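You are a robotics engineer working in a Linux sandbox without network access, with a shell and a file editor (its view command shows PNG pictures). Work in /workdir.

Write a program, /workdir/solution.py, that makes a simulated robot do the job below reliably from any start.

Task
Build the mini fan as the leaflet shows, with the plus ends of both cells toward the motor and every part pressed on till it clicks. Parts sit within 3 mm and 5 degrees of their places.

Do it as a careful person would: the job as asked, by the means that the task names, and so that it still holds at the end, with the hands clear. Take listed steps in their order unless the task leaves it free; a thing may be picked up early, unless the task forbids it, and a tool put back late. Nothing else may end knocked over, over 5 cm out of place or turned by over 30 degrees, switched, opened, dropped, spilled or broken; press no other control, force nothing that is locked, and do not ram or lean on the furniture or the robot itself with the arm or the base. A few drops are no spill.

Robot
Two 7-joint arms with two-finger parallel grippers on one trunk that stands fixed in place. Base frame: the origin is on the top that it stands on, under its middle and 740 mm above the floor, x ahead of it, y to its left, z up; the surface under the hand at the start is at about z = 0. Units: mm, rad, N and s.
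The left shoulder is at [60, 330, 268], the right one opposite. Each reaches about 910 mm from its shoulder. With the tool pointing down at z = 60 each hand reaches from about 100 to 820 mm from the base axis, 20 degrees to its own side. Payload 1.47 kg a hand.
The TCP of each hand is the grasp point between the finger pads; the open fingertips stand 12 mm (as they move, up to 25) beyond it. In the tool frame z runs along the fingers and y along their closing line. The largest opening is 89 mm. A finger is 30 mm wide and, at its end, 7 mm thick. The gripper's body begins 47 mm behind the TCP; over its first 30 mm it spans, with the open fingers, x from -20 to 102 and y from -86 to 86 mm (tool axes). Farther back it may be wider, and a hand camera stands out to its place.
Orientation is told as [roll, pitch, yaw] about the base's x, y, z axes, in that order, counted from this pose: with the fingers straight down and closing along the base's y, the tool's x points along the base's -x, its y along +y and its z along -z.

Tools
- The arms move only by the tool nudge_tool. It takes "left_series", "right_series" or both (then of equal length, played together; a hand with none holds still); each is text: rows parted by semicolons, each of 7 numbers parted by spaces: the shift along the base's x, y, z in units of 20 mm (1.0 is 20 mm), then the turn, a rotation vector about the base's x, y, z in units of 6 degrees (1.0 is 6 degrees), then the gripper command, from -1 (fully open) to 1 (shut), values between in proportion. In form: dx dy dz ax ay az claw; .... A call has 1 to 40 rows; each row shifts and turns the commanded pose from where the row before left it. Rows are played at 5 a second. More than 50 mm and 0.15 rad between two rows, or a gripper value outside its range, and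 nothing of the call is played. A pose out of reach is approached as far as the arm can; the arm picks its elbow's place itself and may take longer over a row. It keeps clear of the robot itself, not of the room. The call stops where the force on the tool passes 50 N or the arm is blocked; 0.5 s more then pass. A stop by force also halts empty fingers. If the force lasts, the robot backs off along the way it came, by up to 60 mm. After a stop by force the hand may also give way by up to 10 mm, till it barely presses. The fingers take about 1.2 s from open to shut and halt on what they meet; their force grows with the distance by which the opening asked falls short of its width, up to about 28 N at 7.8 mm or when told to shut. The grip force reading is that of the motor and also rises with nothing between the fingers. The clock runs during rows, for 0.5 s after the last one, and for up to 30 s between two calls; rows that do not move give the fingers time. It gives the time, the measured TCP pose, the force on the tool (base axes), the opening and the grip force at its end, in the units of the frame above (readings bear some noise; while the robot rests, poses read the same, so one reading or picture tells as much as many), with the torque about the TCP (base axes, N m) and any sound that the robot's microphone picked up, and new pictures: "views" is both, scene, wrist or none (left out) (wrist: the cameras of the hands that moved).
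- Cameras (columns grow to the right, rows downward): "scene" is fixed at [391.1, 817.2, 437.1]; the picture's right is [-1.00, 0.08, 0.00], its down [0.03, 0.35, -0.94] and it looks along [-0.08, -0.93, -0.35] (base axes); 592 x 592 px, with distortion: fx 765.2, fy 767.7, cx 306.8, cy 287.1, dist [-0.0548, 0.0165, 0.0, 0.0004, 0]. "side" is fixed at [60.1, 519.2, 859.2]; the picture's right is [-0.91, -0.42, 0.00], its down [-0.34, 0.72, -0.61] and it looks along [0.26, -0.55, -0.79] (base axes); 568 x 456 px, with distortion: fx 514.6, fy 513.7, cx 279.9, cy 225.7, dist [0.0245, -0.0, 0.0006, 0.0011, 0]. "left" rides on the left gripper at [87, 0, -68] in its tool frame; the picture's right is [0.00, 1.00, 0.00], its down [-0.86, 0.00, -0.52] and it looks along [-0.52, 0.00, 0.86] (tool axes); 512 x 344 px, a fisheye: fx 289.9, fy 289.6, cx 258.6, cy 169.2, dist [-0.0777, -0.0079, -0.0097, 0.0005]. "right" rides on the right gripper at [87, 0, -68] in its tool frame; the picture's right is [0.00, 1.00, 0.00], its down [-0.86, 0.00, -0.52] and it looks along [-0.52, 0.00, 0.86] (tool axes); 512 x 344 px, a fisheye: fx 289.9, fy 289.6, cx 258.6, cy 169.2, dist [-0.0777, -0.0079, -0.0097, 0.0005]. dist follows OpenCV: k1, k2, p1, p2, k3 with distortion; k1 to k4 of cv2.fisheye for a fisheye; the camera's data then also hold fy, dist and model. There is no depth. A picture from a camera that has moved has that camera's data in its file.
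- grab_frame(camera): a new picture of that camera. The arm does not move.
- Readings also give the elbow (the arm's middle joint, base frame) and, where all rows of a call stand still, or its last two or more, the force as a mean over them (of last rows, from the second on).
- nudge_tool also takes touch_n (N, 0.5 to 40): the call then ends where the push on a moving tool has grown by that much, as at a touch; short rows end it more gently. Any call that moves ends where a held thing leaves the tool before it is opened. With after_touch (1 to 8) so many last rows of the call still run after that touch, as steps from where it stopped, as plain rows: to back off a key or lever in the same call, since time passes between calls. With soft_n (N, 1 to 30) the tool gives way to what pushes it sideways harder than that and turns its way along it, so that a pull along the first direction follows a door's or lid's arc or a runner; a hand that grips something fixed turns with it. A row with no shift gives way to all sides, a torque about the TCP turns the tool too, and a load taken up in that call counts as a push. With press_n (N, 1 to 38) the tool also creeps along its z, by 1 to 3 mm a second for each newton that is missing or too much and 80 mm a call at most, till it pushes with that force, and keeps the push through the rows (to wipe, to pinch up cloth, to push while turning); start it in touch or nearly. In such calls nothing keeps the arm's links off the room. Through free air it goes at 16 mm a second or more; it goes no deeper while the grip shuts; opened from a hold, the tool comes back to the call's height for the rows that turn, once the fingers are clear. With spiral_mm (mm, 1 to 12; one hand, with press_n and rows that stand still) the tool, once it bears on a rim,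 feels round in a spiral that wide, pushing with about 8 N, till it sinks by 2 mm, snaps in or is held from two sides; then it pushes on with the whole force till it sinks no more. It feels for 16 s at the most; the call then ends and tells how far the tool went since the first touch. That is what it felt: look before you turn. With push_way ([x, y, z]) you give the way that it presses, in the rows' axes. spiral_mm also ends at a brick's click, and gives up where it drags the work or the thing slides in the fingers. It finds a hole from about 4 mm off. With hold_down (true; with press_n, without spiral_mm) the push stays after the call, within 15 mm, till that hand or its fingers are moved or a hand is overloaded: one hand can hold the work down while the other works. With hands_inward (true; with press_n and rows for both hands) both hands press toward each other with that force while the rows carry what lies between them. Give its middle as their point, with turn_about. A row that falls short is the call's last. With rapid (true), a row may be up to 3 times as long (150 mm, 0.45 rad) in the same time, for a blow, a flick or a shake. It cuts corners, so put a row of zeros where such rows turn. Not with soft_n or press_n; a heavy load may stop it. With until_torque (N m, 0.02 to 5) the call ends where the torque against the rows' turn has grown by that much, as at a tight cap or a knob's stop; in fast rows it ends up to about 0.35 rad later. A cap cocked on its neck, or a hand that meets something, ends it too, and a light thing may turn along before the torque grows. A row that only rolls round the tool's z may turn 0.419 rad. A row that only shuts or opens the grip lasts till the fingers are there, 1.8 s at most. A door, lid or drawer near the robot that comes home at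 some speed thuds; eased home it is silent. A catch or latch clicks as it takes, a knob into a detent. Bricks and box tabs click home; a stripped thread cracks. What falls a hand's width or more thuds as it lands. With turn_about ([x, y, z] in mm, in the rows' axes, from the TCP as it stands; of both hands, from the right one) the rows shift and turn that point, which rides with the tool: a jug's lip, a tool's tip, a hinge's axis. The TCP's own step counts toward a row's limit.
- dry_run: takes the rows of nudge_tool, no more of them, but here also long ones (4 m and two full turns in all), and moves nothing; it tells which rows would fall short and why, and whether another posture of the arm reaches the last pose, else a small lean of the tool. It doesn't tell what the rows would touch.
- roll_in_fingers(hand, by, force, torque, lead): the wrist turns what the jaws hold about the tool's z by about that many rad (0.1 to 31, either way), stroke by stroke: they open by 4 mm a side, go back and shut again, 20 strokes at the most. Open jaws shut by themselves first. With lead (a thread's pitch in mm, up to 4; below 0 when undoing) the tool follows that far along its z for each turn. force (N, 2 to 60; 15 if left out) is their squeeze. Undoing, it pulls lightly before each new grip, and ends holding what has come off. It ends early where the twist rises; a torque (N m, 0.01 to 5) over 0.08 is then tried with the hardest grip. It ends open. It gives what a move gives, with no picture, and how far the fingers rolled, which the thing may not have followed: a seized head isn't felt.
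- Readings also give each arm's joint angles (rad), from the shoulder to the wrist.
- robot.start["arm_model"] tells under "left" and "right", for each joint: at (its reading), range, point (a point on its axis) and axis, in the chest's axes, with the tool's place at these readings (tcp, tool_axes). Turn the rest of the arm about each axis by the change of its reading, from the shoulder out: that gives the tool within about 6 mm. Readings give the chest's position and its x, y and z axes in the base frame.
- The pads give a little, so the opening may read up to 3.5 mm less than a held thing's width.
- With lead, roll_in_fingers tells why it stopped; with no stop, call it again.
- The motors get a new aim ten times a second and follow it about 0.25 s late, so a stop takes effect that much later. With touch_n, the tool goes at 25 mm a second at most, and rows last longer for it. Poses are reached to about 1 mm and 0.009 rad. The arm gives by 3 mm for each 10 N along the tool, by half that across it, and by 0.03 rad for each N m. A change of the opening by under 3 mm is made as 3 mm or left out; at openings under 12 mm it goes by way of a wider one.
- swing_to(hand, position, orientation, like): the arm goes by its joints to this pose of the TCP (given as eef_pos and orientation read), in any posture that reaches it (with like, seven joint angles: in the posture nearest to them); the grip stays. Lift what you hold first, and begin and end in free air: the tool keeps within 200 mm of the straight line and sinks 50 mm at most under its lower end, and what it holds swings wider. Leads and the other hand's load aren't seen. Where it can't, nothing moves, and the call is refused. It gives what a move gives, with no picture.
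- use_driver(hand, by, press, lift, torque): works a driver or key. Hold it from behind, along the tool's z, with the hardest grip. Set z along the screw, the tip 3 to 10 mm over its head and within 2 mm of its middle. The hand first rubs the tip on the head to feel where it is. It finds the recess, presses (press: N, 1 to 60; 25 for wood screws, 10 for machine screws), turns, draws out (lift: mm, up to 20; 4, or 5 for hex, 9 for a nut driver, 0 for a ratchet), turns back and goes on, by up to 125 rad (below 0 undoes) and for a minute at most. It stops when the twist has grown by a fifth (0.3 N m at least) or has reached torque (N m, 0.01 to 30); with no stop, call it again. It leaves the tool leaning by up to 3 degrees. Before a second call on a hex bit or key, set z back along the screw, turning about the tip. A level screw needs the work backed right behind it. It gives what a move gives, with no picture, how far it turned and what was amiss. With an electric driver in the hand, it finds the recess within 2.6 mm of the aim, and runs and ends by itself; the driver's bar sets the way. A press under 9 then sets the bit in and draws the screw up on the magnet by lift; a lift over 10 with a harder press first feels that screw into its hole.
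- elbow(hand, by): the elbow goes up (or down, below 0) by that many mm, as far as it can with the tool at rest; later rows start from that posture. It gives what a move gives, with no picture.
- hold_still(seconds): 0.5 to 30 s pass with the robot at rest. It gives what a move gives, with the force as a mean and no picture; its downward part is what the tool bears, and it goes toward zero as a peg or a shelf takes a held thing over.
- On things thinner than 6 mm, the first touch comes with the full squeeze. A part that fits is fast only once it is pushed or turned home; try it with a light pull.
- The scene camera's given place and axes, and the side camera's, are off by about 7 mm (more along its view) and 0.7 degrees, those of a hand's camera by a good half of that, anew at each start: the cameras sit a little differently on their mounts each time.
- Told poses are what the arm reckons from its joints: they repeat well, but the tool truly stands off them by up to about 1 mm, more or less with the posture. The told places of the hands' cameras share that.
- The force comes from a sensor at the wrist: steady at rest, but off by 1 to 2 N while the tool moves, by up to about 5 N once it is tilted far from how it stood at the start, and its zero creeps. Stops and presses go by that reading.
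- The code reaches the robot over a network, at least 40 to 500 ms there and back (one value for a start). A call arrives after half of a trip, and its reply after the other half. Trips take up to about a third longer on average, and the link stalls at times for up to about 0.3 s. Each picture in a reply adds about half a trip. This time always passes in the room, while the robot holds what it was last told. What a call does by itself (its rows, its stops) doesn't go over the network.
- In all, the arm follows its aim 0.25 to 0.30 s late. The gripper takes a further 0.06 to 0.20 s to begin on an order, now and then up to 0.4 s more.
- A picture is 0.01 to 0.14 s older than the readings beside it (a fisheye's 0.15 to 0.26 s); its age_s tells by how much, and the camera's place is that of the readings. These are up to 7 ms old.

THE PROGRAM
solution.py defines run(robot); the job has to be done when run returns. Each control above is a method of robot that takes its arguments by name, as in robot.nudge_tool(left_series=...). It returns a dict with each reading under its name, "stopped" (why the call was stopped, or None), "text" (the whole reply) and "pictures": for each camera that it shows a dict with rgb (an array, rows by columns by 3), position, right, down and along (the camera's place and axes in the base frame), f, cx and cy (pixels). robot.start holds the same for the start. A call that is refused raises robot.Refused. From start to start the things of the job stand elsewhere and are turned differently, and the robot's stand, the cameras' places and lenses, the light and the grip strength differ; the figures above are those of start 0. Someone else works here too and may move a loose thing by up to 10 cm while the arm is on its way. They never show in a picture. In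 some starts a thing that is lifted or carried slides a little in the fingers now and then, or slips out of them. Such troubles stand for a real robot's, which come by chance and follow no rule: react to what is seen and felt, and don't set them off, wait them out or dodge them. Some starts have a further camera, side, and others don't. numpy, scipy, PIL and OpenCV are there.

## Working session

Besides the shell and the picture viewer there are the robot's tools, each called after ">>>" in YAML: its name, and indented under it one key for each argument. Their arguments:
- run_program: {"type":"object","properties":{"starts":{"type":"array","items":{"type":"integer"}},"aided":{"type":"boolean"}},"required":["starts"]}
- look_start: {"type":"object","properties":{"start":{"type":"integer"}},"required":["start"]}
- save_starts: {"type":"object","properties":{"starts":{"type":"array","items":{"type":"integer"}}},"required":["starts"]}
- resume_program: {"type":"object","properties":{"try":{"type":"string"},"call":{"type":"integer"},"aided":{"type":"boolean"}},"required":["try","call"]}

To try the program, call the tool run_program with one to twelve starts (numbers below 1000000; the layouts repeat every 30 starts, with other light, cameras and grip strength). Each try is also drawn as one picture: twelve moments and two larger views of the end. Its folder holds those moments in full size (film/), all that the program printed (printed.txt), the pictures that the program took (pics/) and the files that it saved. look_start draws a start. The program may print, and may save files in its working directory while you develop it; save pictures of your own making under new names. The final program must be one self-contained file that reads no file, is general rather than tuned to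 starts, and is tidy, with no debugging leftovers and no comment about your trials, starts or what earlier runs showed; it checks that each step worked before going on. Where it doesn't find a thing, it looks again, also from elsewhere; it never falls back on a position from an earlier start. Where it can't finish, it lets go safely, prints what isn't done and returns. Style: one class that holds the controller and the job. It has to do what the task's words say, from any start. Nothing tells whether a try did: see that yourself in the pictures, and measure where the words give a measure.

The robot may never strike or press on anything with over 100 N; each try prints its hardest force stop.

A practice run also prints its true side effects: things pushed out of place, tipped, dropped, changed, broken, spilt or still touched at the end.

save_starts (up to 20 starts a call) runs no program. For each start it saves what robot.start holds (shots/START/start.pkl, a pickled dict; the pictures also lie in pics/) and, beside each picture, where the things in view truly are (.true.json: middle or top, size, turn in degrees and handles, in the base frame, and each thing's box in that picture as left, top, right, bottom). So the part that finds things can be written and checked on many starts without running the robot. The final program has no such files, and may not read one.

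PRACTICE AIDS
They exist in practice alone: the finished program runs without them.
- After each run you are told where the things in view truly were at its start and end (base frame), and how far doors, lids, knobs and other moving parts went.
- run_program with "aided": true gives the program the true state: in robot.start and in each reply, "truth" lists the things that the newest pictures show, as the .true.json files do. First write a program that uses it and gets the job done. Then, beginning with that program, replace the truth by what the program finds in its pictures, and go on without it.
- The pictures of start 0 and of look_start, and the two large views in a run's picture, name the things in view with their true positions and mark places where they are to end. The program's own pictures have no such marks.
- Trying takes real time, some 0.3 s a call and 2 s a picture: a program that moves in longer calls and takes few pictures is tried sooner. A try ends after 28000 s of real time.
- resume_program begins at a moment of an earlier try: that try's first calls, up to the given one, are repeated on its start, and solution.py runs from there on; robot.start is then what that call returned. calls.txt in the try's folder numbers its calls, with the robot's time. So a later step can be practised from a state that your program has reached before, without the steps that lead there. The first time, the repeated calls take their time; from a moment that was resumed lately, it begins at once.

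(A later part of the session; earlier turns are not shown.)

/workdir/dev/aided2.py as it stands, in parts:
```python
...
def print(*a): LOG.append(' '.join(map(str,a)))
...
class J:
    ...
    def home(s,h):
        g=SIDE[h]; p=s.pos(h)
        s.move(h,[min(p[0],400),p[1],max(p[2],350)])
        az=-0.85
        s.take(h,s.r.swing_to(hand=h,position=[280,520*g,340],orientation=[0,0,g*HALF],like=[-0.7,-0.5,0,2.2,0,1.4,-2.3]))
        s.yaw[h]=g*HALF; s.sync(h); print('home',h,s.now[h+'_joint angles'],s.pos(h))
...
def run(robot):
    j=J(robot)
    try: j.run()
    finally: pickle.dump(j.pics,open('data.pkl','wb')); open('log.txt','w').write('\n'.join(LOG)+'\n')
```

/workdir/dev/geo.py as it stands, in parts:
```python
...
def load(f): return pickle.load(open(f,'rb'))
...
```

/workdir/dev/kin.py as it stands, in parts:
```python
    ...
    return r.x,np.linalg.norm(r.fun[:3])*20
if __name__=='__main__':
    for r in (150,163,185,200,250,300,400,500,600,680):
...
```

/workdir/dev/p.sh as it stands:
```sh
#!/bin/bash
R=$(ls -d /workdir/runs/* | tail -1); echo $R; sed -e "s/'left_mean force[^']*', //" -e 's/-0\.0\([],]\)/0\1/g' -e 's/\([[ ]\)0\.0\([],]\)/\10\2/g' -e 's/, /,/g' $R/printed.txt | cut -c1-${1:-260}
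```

View /workdir/m1.png

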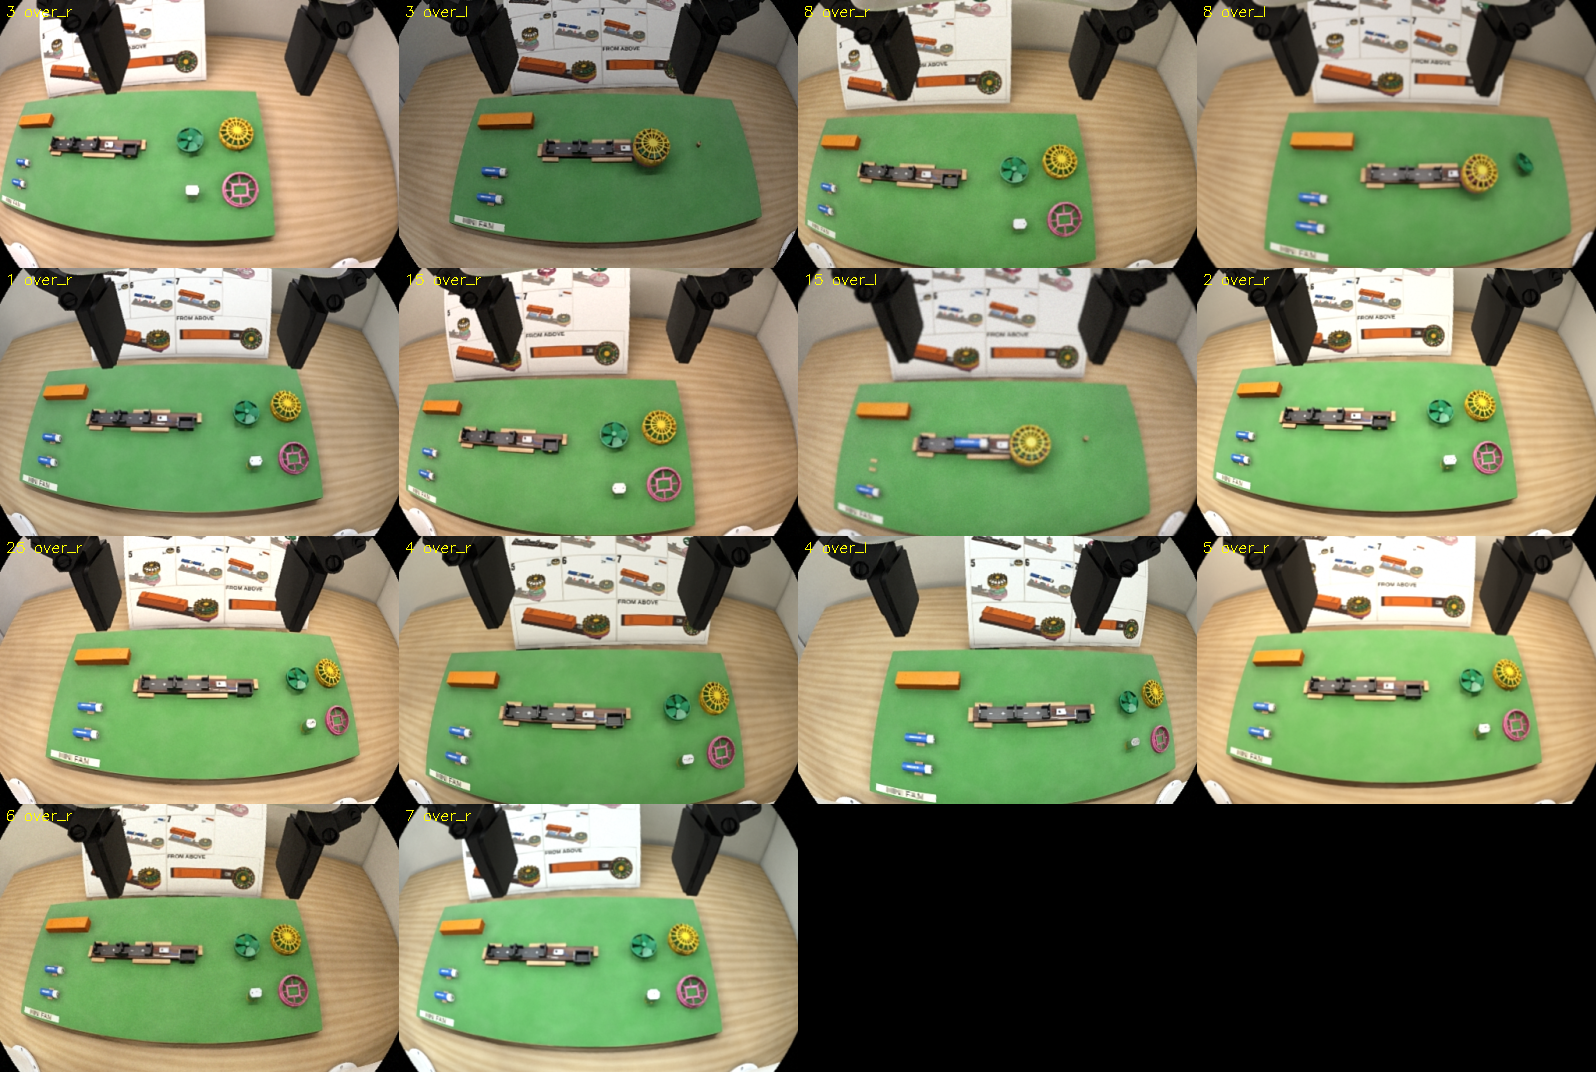

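View /workdir/m2.png

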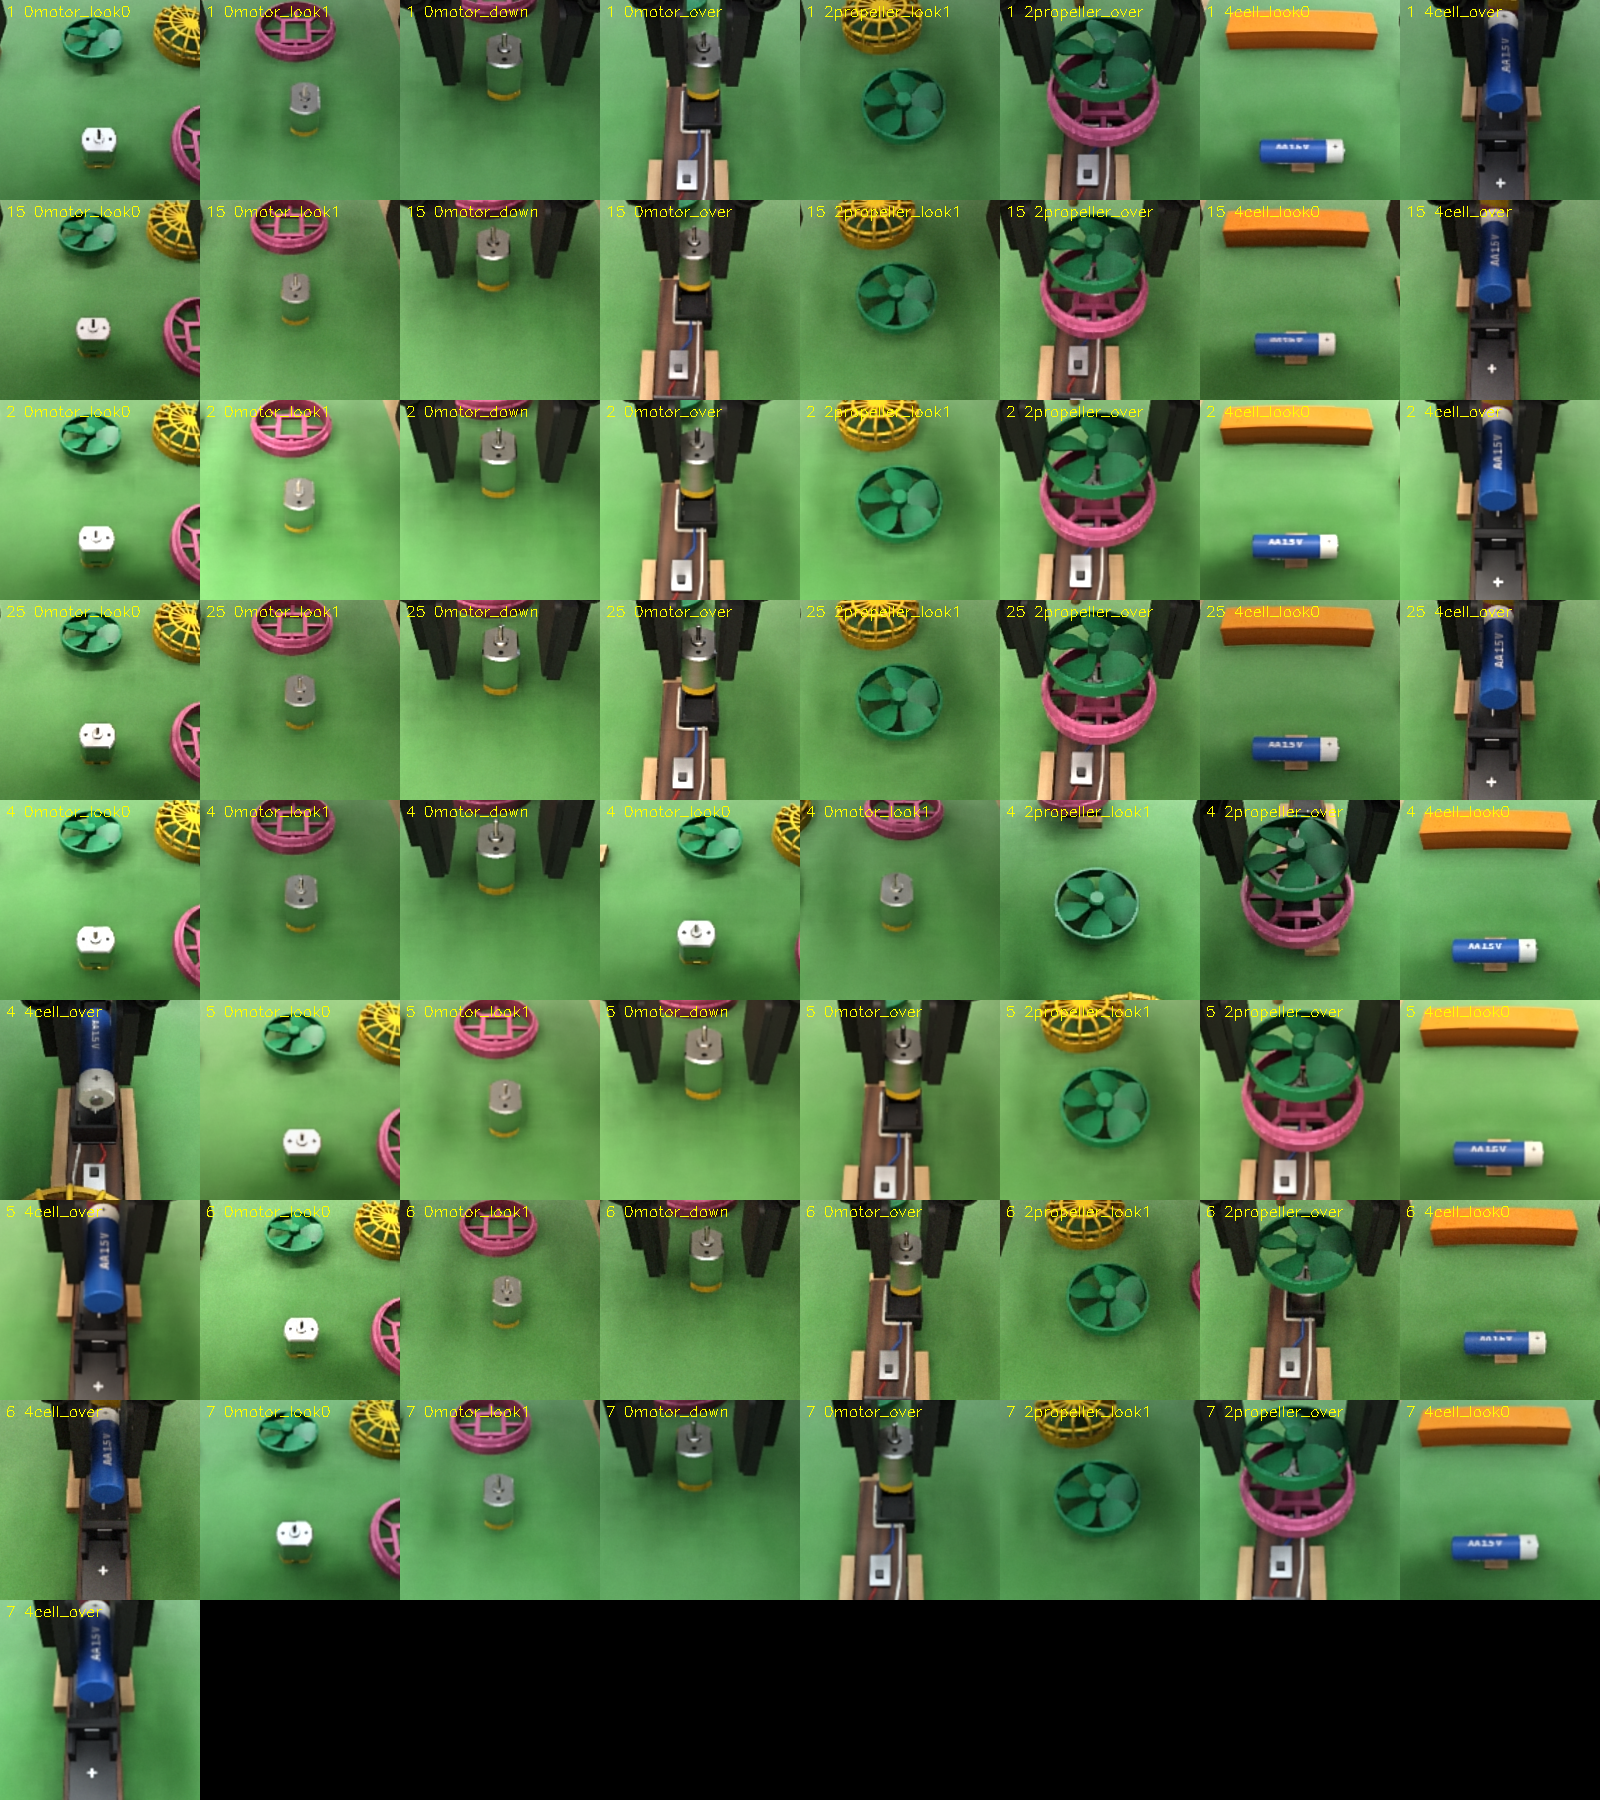

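```bash
cd /workdir; cat > dev/v1.py <<'EOF'
import math,pickle,glob,numpy as np,cv2
from scipy.spatial.transform import Rotation
from scipy.optimize import least_squares
MARKS=np.array([[0,-38.15,0],[0,-17.85,0],[0,17.85,0],[0,38.15,0]],float)
def rz(a): c,s=math.cos(a),math.sin(a); return np.array([[c,-s,0],[s,c,0],[0,0,1.]])
def project(p,X,m):
    c=(np.asarray(X,float)-p['position'])@np.array([p['right'],p['down'],p['along']],float).T
    c=(c-m[:3])@Rotation.from_rotvec(m[3:6]).as_matrix()
    r=np.maximum(np.hypot(c[...,0],c[...,1]),1e-9); th=np.arctan2(r,c[...,2]); k=p['dist']; t2=th*th
    s=th*(1+t2*(k[0]+t2*(k[1]+t2*(k[2]+t2*k[3]))))/r
    uv=np.stack([p['cx']+p['f']*s*c[...,0],p['cy']+p['fy']*s*c[...,1]],-1)
    uv[th>1.05]=-99
    return uv
def sample(im,uv):
    uv=uv.astype(np.float32); return cv2.remap(im,uv[...,0],uv[...,1],cv2.INTER_LINEAR,borderValue=0)
def marks(p,m,pose,which=range(4),reach=12):
    sc=3; grey=p['rgb'].astype(np.float32).mean(2)
    xs=np.arange(-reach-9,reach+9.01,1/sc); ys=np.arange(-47-reach,47+reach+.01,1/sc)
    L=np.stack(list(np.meshgrid(xs,ys,indexing='ij'))+[np.zeros((len(xs),len(ys)))],-1)
    W=L@rz(pose[3]).T+pose[:3]; im=sample(grey,project(p,W,m))
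    top=cv2.morphologyEx(cv2.GaussianBlur(im,(0,0),1),cv2.MORPH_TOPHAT,cv2.getStructuringElement(cv2.MORPH_ELLIPSE,(6*sc+1,)*2))
    resp=cv2.GaussianBlur(top,(0,0),1.3*sc); resp=resp-cv2.GaussianBlur(top,(0,0),3*sc)
    resp=np.sqrt(np.maximum(resp,0)); wide=cv2.dilate(resp,np.ones((5,5))); best=(-1,)
    n=int(reach*sc)
    for a in np.radians(np.arange(-4,4.1,1)):
        ij=np.rint((MARKS[list(which)]@rz(a).T)[:,:2]*sc).astype(int)+[(len(xs)-1)//2,(len(ys)-1)//2]
        S=sum(wide[i-n:i+n+1,j-n:j+n+1] for i,j in ij); k=np.unravel_index(S.argmax(),S.shape)
        if S.max()>best[0]: best=(S.max(),ij+k-n)
    out={}; I,J=np.indices(im.shape)
    for k,c in zip(which,best[1].astype(float)):
        for _ in range(4):
            d=np.hypot(I-c[0],J-c[1])/sc; ring=(d>4)&(d<5.2); disk=d<=4
            A=np.stack([np.ones(im.shape),I-c[0],J-c[1]],-1)
            w=(im[disk]-A[disk]@np.linalg.lstsq(A[ring],im[ring],rcond=None)[0]); peak=w.max(); rough=np.std(im[ring]-A[ring]@np.linalg.lstsq(A[ring],im[ring],rcond=None)[0])
            w=np.maximum(w-0.3*peak,0)
            if w.sum()<=0: break
            c=np.array([w@I[disk],w@J[disk]])/w.sum()
        X=rz(pose[3])@[xs[0]+c[0]/sc,ys[0]+c[1]/sc,0]+pose[:3]
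        out[k]=(project(p,X[None],m)[0],peak,rough)
    return out
def calibrate(obs,pose,free=False):
    def f(v):
        M=MARKS.copy()
        if free: M[[0,3],1]*=1+v[9]; M[[1,2],1]*=1+v[10]
        W=M@rz(v[8]).T+[v[6],v[7],pose[2]]
        r=[(project(p,W[[k]],v[:6])[0]-uv) for p,k,uv in obs]
        return np.r_[np.ravel(r)/0.3,v[:3]/4,v[3:6]/0.008,v[9:]/0.05]
    r=least_squares(f,np.r_[np.zeros(6),pose[0],pose[1],pose[3],[0,0] if free else []],loss='soft_l1',x_scale=np.r_[1,1,1,.005,.005,.005,1,1,.005,[.01,.01] if free else []])
    return r.x,r.fun[:2*len(obs)].reshape(-1,2)*0.3
if __name__=='__main__':
  CAL={}
  for f in sorted(glob.glob('runs/01[34]_*/data.pkl')):
    D=pickle.load(open(f,'rb')); log=open(f.replace('data.pkl','log.txt' if '014' in f else 'printed.txt')).read()
    B=[t for d in D for t in d['truth'] if 'board' in t['name']][0]['centre']
    for h in('right','left'):
        V=[d for d in D if d['hand']==h and d['tag'].startswith('cal')]
        if not V: continue
        bz=float(log.split('board z '+h)[1].split()[0])
        pose=np.array([B[0]+10,B[1]+53.7,bz+11.5,0]); obs=[]; q=[]
        for d in V:
            for k,(uv,pk,ro) in marks(d['pic'],np.zeros(6),pose).items():
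                q.append((pk,ro))
                if pk>20 and pk>6*ro: obs.append((d['pic'],k,uv))
        v,res=calibrate(obs,pose); v2,res2=calibrate(obs,pose,True)
        print(f.split('/')[1],h[0],'f%.0f'%V[0]['pic']['f'],len(obs),v[:3].round(1),np.degrees(v[3:6]).round(2),(v[6:8]-B[:2]).round(2),np.degrees(v[8]).round(2),'rms %.2f max %.2f'%(res.std(),np.abs(res).max()),'pk %.0f'%np.median(q,0)[0],(np.array([38.15,17.85])*(1+v2[9:])).round(2))
        CAL[f,h]=(v[:6],np.r_[v[6:8],pose[2],v[8]])
  pickle.dump(CAL,open('cal.pkl','wb'))
EOF
python3 dev/v1.py
```

```text
013_start3 r f290 24 [ 6.  -0.6  0.8] [ 0.02  0.26 -0.01] [11.25 54.22] -0.14 rms 0.48 max 1.55 pk 152 [38.31 17.9 ]
013_start3 l f290 24 [-2.2 -1.7 -1.1] [-0.29  0.09 -0.02] [10.   53.73] -0.62 rms 0.56 max 1.68 pk 115 [38.44 17.91]
013_start8 r f290 24 [-0.2  1.  -5.6] [-0.2   0.01  0.19] [10.7  54.11] 0.11 rms 0.51 max 1.60 pk 121 [38.31 17.9 ]
013_start8 l f290 24 [-1.8 -1.5 -6.5] [-0.4   0.23 -0.77] [10.43 53.03] -0.05 rms 0.38 max 0.99 pk 121 [38.54 18.  ]
014_start1 r f290 24 [ 2.4  1.6 -2.9] [-0.37  0.25  0.06] [10.27 54.2 ] -0.01 rms 0.29 max 0.67 pk 144 [38.31 17.88]
014_start15 r f290 24 [ -0.3  -2.  -13.2] [-0.12 -0.4  -0.05] [10.85 53.38] -0.13 rms 0.24 max 0.71 pk 136 [38.   17.76]
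014_start15 l f290 12 [3.  0.3 1.6] [-0.1   0.24 -0.37] [10.95 53.43] -0.34 rms 0.13 max 0.27 pk 90 [38.14 17.85]
014_start2 r f290 24 [ 0.1 -0.   0.3] [-0.56  0.08 -0.55] [10.34 54.32] 0.65 rms 0.30 max 0.65 pk 146 [38.11 17.8 ]
014_start25 r f290 24 [0.6 0.3 0.3] [ 0.04 -0.01 -0.26] [10.88 54.07] -0.02 rms 0.17 max 0.51 pk 153 [38.24 17.85]
014_start4 r f290 24 [-0.9 -0.4  8.3] [-0.42  0.43 -0.72] [10.72 54.59] 0.37 rms 0.52 max 1.54 pk 149 [38.42 17.94]
014_start4 l f290 24 [-0.4  0.7 -2.3] [-0.43  0.13  0.25] [10.02 53.  ] 0.4 rms 0.25 max 0.70 pk 148 [38.34 17.89]
014_start5 r f290 24 [ 0.7 -3.3  5.6] [-2.32  0.72  0.09] [10.15 54.55] -0.22 rms 0.72 max 1.84 pk 136 [39.04 18.19]
014_start6 r f290 24 [ 3.7 -1.4 -8.2] [ 0.18  0.32 -0.19] [10.25 54.64] 0.19 rms 0.18 max 0.44 pk 141 [38.21 17.89]
014_start7 r f290 24 [-1.3 -2.5  1.2] [-0.45  0.4   0.63] [10.49 54.92] 0.02 rms 0.21 max 0.50 pk 136 [38.25 17.86]
```

```bash
cd /workdir; ls; ls dev runs; cat dev/aided2.py
```

```text
cal.pkl
corr0.npy
dev
m1.png
m2.png
m3.png
m4.png
m_side.png
pics
runs
shots
show_truth.py
show_truth2.py
solution.py
start0
t.py
t2.py
vc0.pkl
dev:
aided1.py
aided2.py
base.py
dm.py
geo.py
kin.py
mont.py
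p.sh
v1.py

runs:
003_start0
004_start25
005_start0
006_start0
007_start0
008_start0
009_start0
010_start0
011_start0
012_start0
013_start3
013_start8
014_start1
014_start15
014_start2
014_start25
014_start4
014_start5
014_start6
014_start7
import math, pickle, builtins
LOG=[]
def print(*a): LOG.append(' '.join(map(str,a)))
import numpy as np
from scipy.spatial.transform import Rotation as Rot
SIDE={'left':1,'right':-1}
HALF=math.pi/2
PARTS=[
 dict(name='motor',hand='right',width=15,rest=0,hold=42,seat=(-8,-115.5,3),entry=13,top=24.6,press=8,carry=36),
 dict(name='dish',hand='right',width=58,rest=0,hold=23.7,seat=(-8,-115.5,16),entry=12,top=12,press=48,carry=46),
 dict(name='propeller',hand='right',width=46,rest=10,hold=25,seat=(-8,-115.5,30),entry=7,top=11,press=0,carry=46),
 dict(name='cage',hand='right',width=59,rest=0,hold=23.5,seat=(-8,-115.5,24),entry=5,top=22,press=0,carry=50),
 dict(name='cell',hand='left',width=14,rest=0,hold=28.5,seat=(0,-28,12),entry=14,top=14,press=0,carry=36),
 dict(name='cell',hand='left',width=14,rest=0,hold=28.5,seat=(0,28,12),entry=14,top=14,press=0,carry=36),
 dict(name='cover',hand='left',width=26,rest=0,hold=31,seat=(0,0,10),entry=16,top=20,press=0,carry=36)]
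def ext(w): return 12+math.sqrt(55**2-(35.465-(88.7-w)/2)**2)-42.04
class J:
    def __init__(s,r):
        s.r=r; s.now=r.start; s.aim={}; s.yaw={}; s.claw={h:-1 for h in SIDE}; s.T={}; s.heard=[]; s.pics=[]
        for h in SIDE: s.yaw[h]=0; s.sync(h)
        s.note(r.start)
    def note(s,rep):
        tr=rep.get('truth') or []
        cells=[t for t in tr if 'cell' in t['name']]
        if cells: s.T['cells']=cells
        for t in tr: s.T[t['name'].split()[-1]]=t
    def pos(s,h): return np.array(s.now[h+'_eef_pos'],float)
    def F(s,h): return np.array(s.now[h+'_contact_force'],float)
    def sync(s,h):
        s.aim[h]=s.pos(h); o=s.now[h+'_orientation']
        s.yaw[h]+=(o[2]-s.yaw[h]+math.pi)%(2*math.pi)-math.pi
    def take(s,h,rep):
        s.now=rep
        for l in rep['text'].split('\n'):
            if l.startswith('heard'): s.heard.append(l); print('      ',rep['time_s'],l)
        if rep['stopped'] or 'out of reach' in rep['text']:
            print('      ',rep['time_s'],'STOP',[l[:250] for l in rep['text'].split('\n') if 'stopped' in l or 'reach' in l]); s.sync(h)
    def move(s,h,p,yaw=None,step=30,w=None,**k):
        yaw=s.yaw[h] if yaw is None else yaw
        if w is not None: s.claw[h]=float(np.clip(1-2*w/88.7,-1,1))
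        d=np.array(p,float)-s.aim[h]; dy=yaw-s.yaw[h]
        n=max(1,math.ceil(np.linalg.norm(d)/step),math.ceil(abs(dy)/0.14))
        row='%.5f %.5f %.5f 0 0 %.5f %.4f'%(*(d/n/20),math.degrees(dy)/n/6,s.claw[h])
        s.aim[h]=s.aim[h]+d; s.yaw[h]=yaw
        s.take(h,s.r.nudge_tool(**{h+'_series':';'.join([row]*n)},**k))
    def by(s,h,d,**k): s.move(h,s.aim[h]+np.array(d),**k)
    def shot(s,h,tag,name=None):
        rep=s.r.grab_frame(camera=h); s.note(rep)
        s.pics.append(dict(tag=tag,hand=h,pic=rep['pictures'][h],state={k:v for k,v in s.now.items() if k not in('pictures','truth')},truth=rep.get('truth')))
        tr=[t for t in rep.get('truth') or [] if name and name in t['name']]
        if tr:
            t=min(tr,key=lambda t:np.linalg.norm(np.array(t['centre'])-s.pos(h)))
            print('  ',tag,s.now['time_s'],'tcp',s.pos(h).tolist(),'true',t['centre'],'rel',np.round(np.array(t['centre'])-s.pos(h),1).tolist(),t['yaw'],t['tilt'],'w',s.now[h+'_opening'],'g',s.now[h+'_grasp_force'])
            return t
        if name: print('  ',tag,'not seen')
    def home(s,h):
        g=SIDE[h]; p=s.pos(h)
        s.move(h,[min(p[0],400),p[1],max(p[2],350)])
        az=-0.85
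        s.take(h,s.r.swing_to(hand=h,position=[280,520*g,340],orientation=[0,0,g*HALF],like=[-0.7,-0.5,0,2.2,0,1.4,-2.3]))
        s.yaw[h]=g*HALF; s.sync(h); print('home',h,s.now[h+'_joint angles'],s.pos(h))
    def park(s,h):
        g=SIDE[h]; p=s.aim[h]
        s.move(h,[p[0],p[1],220]); s.move(h,[300,520*g,320],g*HALF,step=45)
    def touch(s,h,xy):
        s.move(h,[*xy,62],w=30); f0=s.F(h)
        s.move(h,[*xy,54])
        for i in range(12):
            s.by(h,[0,0,-1])
            if (s.F(h)-f0)[2]>3: break
        print('board z',h,round(s.pos(h)[2]-ext(30),2),(s.F(h)-f0).round(1))
        s.by(h,[0,0,80],w=89)
    def calib(s,h,C):
        g=SIDE[h]
        s.move(h,[C[0]+70,C[1]-40*g*-1,130],g*HALF,step=45)
        s.touch(h,(C[0]+70,C[1]+40*g))
        for i,(psi,fw,sd,z) in enumerate([(180,45,0,110),(180,0,30,130),(90,0,45,110),(0,45,0,110),(0,0,-30,130),(90,25,0,125)]):
            y=g*math.radians(psi); f=np.array([math.cos(y),math.sin(y)]); l=np.array([-f[1],f[0]])
            s.move(h,[*(C+fw*f+sd*l),z],y,step=45); s.shot(h,f'cal{i}')
    def exact(s,h,p,**k):
        s.move(h,p,**k)
        for i in range(2):
            e=np.array(p)-s.pos(h)
            if np.abs(e).max()<0.7: break
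            s.by(h,e); s.aim[h]=np.array(p,float)
    def push(s,h,xy,seat,fmax,f0,tag,cell=False):
        sh=np.array([60,330*SIDE[h]]); rad=s.pos(h)[:2]-sh; rad/=np.linalg.norm(rad)
        n=len(s.heard); log=[]; touched=False; last=0; t0=np.array(s.now[h+'_ft_torque'])
        for i in range(45):
            F=s.F(h)-f0; p=s.pos(h); log.append('%.1f:%.0f'%(p[2]-seat,F[2])+('(%.1f,%.1f|%.0f,%.0f|%.2f)'%(*(p[:2]-xy),*F[:2],s.now[h+'_ft_torque'][0]-t0[0]) if F[2]>1.5 else ''))
            if any('snap' in x for x in s.heard[n:]) and (not cell or p[2]<seat+1.5): print('   ',tag,'snap',' '.join(log),(p[:2]-xy).round(1)); return True
            if F[2]>fmax or p[2]<seat-4 or (F[2]>13 and p[2]>seat+3.3): break
            if np.linalg.norm(F)>1.2: touched=True
            dz=2.0 if not touched else 1.0 if F[2]<5 else 1.5
            lat=0.12*F[:2] if np.linalg.norm(F)>1.2 else (np.zeros(2) if touched else 0.5*(xy-p[:2]))
            fz=max(F[2],0) if F[2]>1 else 0
            lat=lat-0.23*(fz-last)*rad; last=fz
            s.by(h,[*lat,-dz])
        print('   ',tag,'NO snap',' '.join(log),(p[:2]-xy).round(1)); return False
    def use(s,h,C):
        if h==s.h: return
        if s.h: s.park(s.h)
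        s.h=h
        if h not in s.cal:
            s.move(h,[270,60*SIDE[h],300],0,step=45); s.shot(h,'over_'+h[0]); s.calib(h,C); s.cal.add(h)
    def fit(s,k,P,C):
        nm=P['name']; tag=f'{k}{nm}'
        def where():
            if nm=='cell':
                c=[t for t in s.T['cells'] if abs(t['centre'][1]-C[1])>60]
                return max(c,key=lambda t:t['centre'][0]) if c else dict(centre=[s.B[0]-35-50*(k-4),s.B[1]+205,32],yaw=-90)
            return s.T.get(nm) or dict(centre=[s.B[0]+70,s.B[1]+205,35],yaw=-90)
        xy=np.array(where()['centre'][:2]); r={h:np.linalg.norm(xy-[60,330*SIDE[h]]) for h in SIDE}
        h=s.h if 200<r[s.h]<675 else 'left' if s.h=='right' else 'right'
        s.use(h,C); g=SIDE[h]; Y=g*HALF; print(tag,h,r[h])
        def looks(t):
            xy=np.array(t['centre'][:2])
            s.move(h,[s.aim[h][0],s.aim[h][1],max(s.aim[h][2],120)])
            s.move(h,[*(xy+[15,0]),120],0,w=89,step=45); s.shot(h,tag+'_look0',nm)
            s.move(h,[*xy,100],Y); s.shot(h,tag+'_look1',nm); return xy
        for attempt in range(3):
            xy=looks(where()); t=where()
            if np.linalg.norm(np.array(t['centre'][:2])-xy)<2: break
            print('   MOVED',xy,t)
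        Yg=Y+math.radians((t['yaw']+90+90)%180-90)
        zg=25+P['rest']+P['hold']
        s.move(h,[*xy,zg+25],Yg,w=min(P['width']+20,89)); s.exact(h,[*xy,zg],step=10); t=s.shot(h,tag+'_down',nm)
        if t and np.linalg.norm(np.array(t['centre'][:2])-xy)>2: print('   MOVED LATE',xy,t)
        s.move(h,s.aim[h],w=0); off=xy-s.pos(h)[:2]; hold=s.pos(h)[2]-25-P['rest']; s.shot(h,tag+'_grip',nm)
        zc=25+P['carry']+hold
        def lost():
            if s.now[h+'_opening']>P['width']-5 and not s.now['stopped']: return False
            print('   LOST',tag,s.now['time_s'],s.pos(h)); s.move(h,[*s.pos(h)[:2],170],w=89); t=s.shot(h,tag+'_lost',nm)
            if t: looks(t)
            return True
        s.move(h,[*xy,zc],step=15); print('   g',s.now[h+'_grasp_force'],s.now[h+'_opening'])
        if lost(): return False
        tx=C+np.array(P['seat'][:2])-np.array([0,off[1]]); seat=25+P['seat'][2]+hold
        s.move(h,[*tx,zc],Y,step=25)
        if lost(): return False
        t=s.shot(h,tag+'_over',nm)
        s.exact(h,[*tx,seat+P['entry']+2.5],step=8); f0=s.F(h)
        if lost(): return False
        ok=s.push(h,tx,seat,22,f0,tag,nm=='cell')
        s.move(h,s.pos(h)+[0,0,0]); s.shot(h,tag+'_in',nm)
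        s.move(h,s.aim[h],w=min(89,P['width']+14)); s.by(h,[0,0,30],step=15)
        if not ok:
            tz=25+P['seat'][2]+P['top']+ext(P['press']); tx=C+np.array(P['seat'][:2]); s.shot(h,tag+'_free',nm)
            s.move(h,[*tx,max(s.aim[h][2],tz+20)],w=P['press']); s.exact(h,[*tx,tz+12]); f0=s.F(h)
            ok=s.push(h,tx,tz,28,f0,tag+' press',nm=='cell'); s.move(h,s.pos(h)+[0,0,20])
        s.move(h,[*(C+[0,-25 if h=='right' else 25]),135],w=89); s.shot(h,tag+'_done',nm)
        return ok
    def run(s):
        s.B=np.array(s.T['board']['centre'][:2]); C=s.B+[10,53.7]; print('board',s.B)
        s.home('left'); s.home('right'); s.h=None; s.cal=set()
        s.use('right',C)
        for k,P in enumerate(PARTS):
            if not s.fit(k,P,C): print('FAILED',P['name']); builtins.print('FAILED',P['name'])
        s.park(s.h)
def run(robot):
    j=J(robot)
    try: j.run()
    finally: pickle.dump(j.pics,open('data.pkl','wb')); open('log.txt','w').write('\n'.join(LOG)+'\n')
```

```bash
cd /workdir; cat dev/v1.py dev/geo.py dev/kin.py dev/dm.py
```

```text
import math,pickle,glob,numpy as np,cv2
from scipy.spatial.transform import Rotation
from scipy.optimize import least_squares
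MARKS=np.array([[0,-38.15,0],[0,-17.85,0],[0,17.85,0],[0,38.15,0]],float)
def rz(a): c,s=math.cos(a),math.sin(a); return np.array([[c,-s,0],[s,c,0],[0,0,1.]])
def project(p,X,m):
    c=(np.asarray(X,float)-p['position'])@np.array([p['right'],p['down'],p['along']],float).T
    c=(c-m[:3])@Rotation.from_rotvec(m[3:6]).as_matrix()
    r=np.maximum(np.hypot(c[...,0],c[...,1]),1e-9); th=np.arctan2(r,c[...,2]); k=p['dist']; t2=th*th
    s=th*(1+t2*(k[0]+t2*(k[1]+t2*(k[2]+t2*k[3]))))/r
    uv=np.stack([p['cx']+p['f']*s*c[...,0],p['cy']+p['fy']*s*c[...,1]],-1)
    uv[th>1.05]=-99
    return uv
def sample(im,uv):
    uv=uv.astype(np.float32); return cv2.remap(im,uv[...,0],uv[...,1],cv2.INTER_LINEAR,borderValue=0)
def marks(p,m,pose,which=range(4),reach=12):
    sc=3; grey=p['rgb'].astype(np.float32).mean(2)
    xs=np.arange(-reach-9,reach+9.01,1/sc); ys=np.arange(-47-reach,47+reach+.01,1/sc)
    L=np.stack(list(np.meshgrid(xs,ys,indexing='ij'))+[np.zeros((len(xs),len(ys)))],-1)
    W=L@rz(pose[3]).T+pose[:3]; im=sample(grey,project(p,W,m))
    top=cv2.morphologyEx(cv2.GaussianBlur(im,(0,0),1),cv2.MORPH_TOPHAT,cv2.getStructuringElement(cv2.MORPH_ELLIPSE,(6*sc+1,)*2))
    resp=cv2.GaussianBlur(top,(0,0),1.3*sc); resp=resp-cv2.GaussianBlur(top,(0,0),3*sc)
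    resp=np.sqrt(np.maximum(resp,0)); wide=cv2.dilate(resp,np.ones((5,5))); best=(-1,)
    n=int(reach*sc)
    for a in np.radians(np.arange(-4,4.1,1)):
        ij=np.rint((MARKS[list(which)]@rz(a).T)[:,:2]*sc).astype(int)+[(len(xs)-1)//2,(len(ys)-1)//2]
        S=sum(wide[i-n:i+n+1,j-n:j+n+1] for i,j in ij); k=np.unravel_index(S.argmax(),S.shape)
        if S.max()>best[0]: best=(S.max(),ij+k-n)
    out={}; I,J=np.indices(im.shape)
    for k,c in zip(which,best[1].astype(float)):
        for _ in range(4):
            d=np.hypot(I-c[0],J-c[1])/sc; ring=(d>4)&(d<5.2); disk=d<=4
            A=np.stack([np.ones(im.shape),I-c[0],J-c[1]],-1)
            w=(im[disk]-A[disk]@np.linalg.lstsq(A[ring],im[ring],rcond=None)[0]); peak=w.max(); rough=np.std(im[ring]-A[ring]@np.linalg.lstsq(A[ring],im[ring],rcond=None)[0])
            w=np.maximum(w-0.3*peak,0)
            if w.sum()<=0: break
            c=np.array([w@I[disk],w@J[disk]])/w.sum()
        X=rz(pose[3])@[xs[0]+c[0]/sc,ys[0]+c[1]/sc,0]+pose[:3]
        out[k]=(project(p,X[None],m)[0],peak,rough)
    return out
def calibrate(obs,pose,free=False):
    def f(v):
        M=MARKS.copy()
        if free: M[[0,3],1]*=1+v[9]; M[[1,2],1]*=1+v[10]
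        W=M@rz(v[8]).T+[v[6],v[7],pose[2]]
        r=[(project(p,W[[k]],v[:6])[0]-uv) for p,k,uv in obs]
        return np.r_[np.ravel(r)/0.3,v[:3]/4,v[3:6]/0.008,v[9:]/0.05]
    r=least_squares(f,np.r_[np.zeros(6),pose[0],pose[1],pose[3],[0,0] if free else []],loss='soft_l1',x_scale=np.r_[1,1,1,.005,.005,.005,1,1,.005,[.01,.01] if free else []])
    return r.x,r.fun[:2*len(obs)].reshape(-1,2)*0.3
if __name__=='__main__':
  CAL={}
  for f in sorted(glob.glob('runs/01[34]_*/data.pkl')):
    D=pickle.load(open(f,'rb')); log=open(f.replace('data.pkl','log.txt' if '014' in f else 'printed.txt')).read()
    B=[t for d in D for t in d['truth'] if 'board' in t['name']][0]['centre']
    for h in('right','left'):
        V=[d for d in D if d['hand']==h and d['tag'].startswith('cal')]
        if not V: continue
        bz=float(log.split('board z '+h)[1].split()[0])
        pose=np.array([B[0]+10,B[1]+53.7,bz+11.5,0]); obs=[]; q=[]
        for d in V:
            for k,(uv,pk,ro) in marks(d['pic'],np.zeros(6),pose).items():
                q.append((pk,ro))
                if pk>20 and pk>6*ro: obs.append((d['pic'],k,uv))
        v,res=calibrate(obs,pose); v2,res2=calibrate(obs,pose,True)
        print(f.split('/')[1],h[0],'f%.0f'%V[0]['pic']['f'],len(obs),v[:3].round(1),np.degrees(v[3:6]).round(2),(v[6:8]-B[:2]).round(2),np.degrees(v[8]).round(2),'rms %.2f max %.2f'%(res.std(),np.abs(res).max()),'pk %.0f'%np.median(q,0)[0],(np.array([38.15,17.85])*(1+v2[9:])).round(2))
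        CAL[f,h]=(v[:6],np.r_[v[6:8],pose[2],v[8]])
  pickle.dump(CAL,open('cal.pkl','wb'))
import numpy as np, cv2, pickle
from scipy.spatial.transform import Rotation as Rot
def load(f): return pickle.load(open(f,'rb'))
def proj(p,X,corr=None):
    R=np.array([p['right'],p['down'],p['along']],float)
    c=(np.asarray(X,float)-np.array(p['position']))@R.T
    if corr is not None:
        c=(c-corr[:3])@Rot.from_rotvec(corr[3:6]).as_matrix()
    r=np.hypot(c[...,0],c[...,1]); th=np.arctan2(r,c[...,2]); k=p['dist']; t2=th*th
    td=th*(1+t2*(k[0]+t2*(k[1]+t2*(k[2]+t2*k[3]))))
    s=td/np.maximum(r,1e-9)
    return np.stack([p['cx']+p['f']*s*c[...,0],p['cy']+p['fy']*s*c[...,1]],-1)
def ortho(p,cx,cy,z,w,h,sc=8,corr=None,grid=5):
    # up=+x, right=-y
    ys=cy+w/2-(np.arange(int(w*sc))+.5)/sc; xs=cx+h/2-(np.arange(int(h*sc))+.5)/sc
    X,Y=np.meshgrid(xs,ys,indexing='ij')
    uv=proj(p,np.stack([X,Y,np.full_like(X,z)],-1),corr).astype(np.float32)
    im=cv2.remap(np.ascontiguousarray(p['rgb'][...,::-1]),uv[...,0],uv[...,1],cv2.INTER_CUBIC)
    im=(255*(im/255.)**0.7).astype(np.uint8)
    if grid:
        for y in np.arange(np.ceil((cy-w/2)/grid)*grid,cy+w/2,grid):
            u=int((cy+w/2-y)*sc)
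            for x in np.arange(np.ceil((cx-h/2)/grid)*grid,cx+h/2,grid):
                v=int((cx+h/2-x)*sc); cv2.circle(im,(u,v),1,(0,255,255) if (x%10 or y%10) else (0,0,255),-1)
            if y%10==0: cv2.putText(im,'%d'%y,(u-12,12),0,0.4,(255,255,255),1)
        for x in np.arange(np.ceil((cx-h/2)/10)*10,cx+h/2,10):
            cv2.putText(im,'%d'%x,(0,int((cx+h/2-x)*sc)+4),0,0.4,(255,255,255),1)
    return im
import pickle,numpy as np
from scipy.spatial.transform import Rotation as Rot
from scipy.optimize import least_squares
M=pickle.load(open('/workdir/shots/0/start.pkl','rb'))['arm_model']
def fk(h,q):
    m=M[h]; R=np.eye(3); t=np.zeros(3); pts=[]
    for i in range(7):
        p=R@np.array(m['point'][i])+t; a=R@np.array(m['axis'][i]); pts.append(p)
        r=Rot.from_rotvec(a/np.linalg.norm(a)*(q[i]-m['at'][i])).as_matrix()
        R=r@R; t=r@(t-p)+p
    return R@np.array(m['tcp'])+t+[0,0,268], R@np.array(m['tool_axes']).T, np.array(pts)+[0,0,268]
def ik(h,p,yaw,like,w=0.02):
    Rt=Rot.from_euler('z',yaw).as_matrix()@np.diag([-1.,1,-1]); rg=np.array(M[h]['range'])
    def f(q):
        x,R,_=fk(h,q); return np.r_[(x-p)/20,Rot.from_matrix(R@Rt.T).as_rotvec()*20,w*(q-like)]
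    r=least_squares(f,np.clip(like,rg[:,0]+.01,rg[:,1]-.01),bounds=(rg[:,0],rg[:,1]))
    return r.x,np.linalg.norm(r.fun[:3])*20
if __name__=='__main__':
    for r in (150,163,185,200,250,300,400,500,600,680):
        for z in (53,120,330):
            q,e=ik('right',np.array([60+r,-330,z]),-np.pi/2,np.array([0,0,0,2,0,1,-1.57])); print(r,z,q.round(2),round(e,1),fk('right',q)[2][3].round())
    rng=np.random.default_rng(0)
    for i in range(14):
        q,e=ik('left',np.array([215,280,53]),np.pi/2,rng.uniform([-2,-1.5,-2,2.5,-2,0,-2],[2,1.5,2,3,2,2,2]),0.005); print(q.round(2),round(e,1),fk('left',q)[2][3].round(),fk('left',q)[2][4].round())
import sys,pickle,cv2,numpy as np,glob,re
# dm.py out cols scale run:tagregex ...
out,cols,sc=sys.argv[1],int(sys.argv[2]),float(sys.argv[3])
ims=[]
for a in sys.argv[4:]:
    run,pat=a.split(':',1); crop=None
    if '@' in pat: pat,c=pat.split('@'); crop=list(map(int,c.split(',')))
    for f in sorted(glob.glob(f'/workdir/runs/{run}/data.pkl')):
      for d in pickle.load(open(f,'rb')):
        if re.fullmatch(pat,d['tag']):
            im=d['pic']['rgb'][::-1,::-1,::-1]
            if crop: im=im[crop[1]:crop[3],crop[0]:crop[2]]
            im=cv2.resize(np.ascontiguousarray(im),None,fx=sc,fy=sc,interpolation=cv2.INTER_CUBIC if sc>1 else cv2.INTER_AREA)
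            cv2.putText(im,f.split('/')[-2].split('start')[1]+' '+d['tag'],(5,16),0,0.5,(0,255,255),1); ims.append(im)
h=max(i.shape[0] for i in ims);w=max(i.shape[1] for i in ims)
W=np.zeros((h*((len(ims)+cols-1)//cols),w*cols,3),np.uint8)
for i,im in enumerate(ims): W[h*(i//cols):h*(i//cols)+im.shape[0],w*(i%cols):w*(i%cols)+im.shape[1]]=im
cv2.imwrite(out,W)
```

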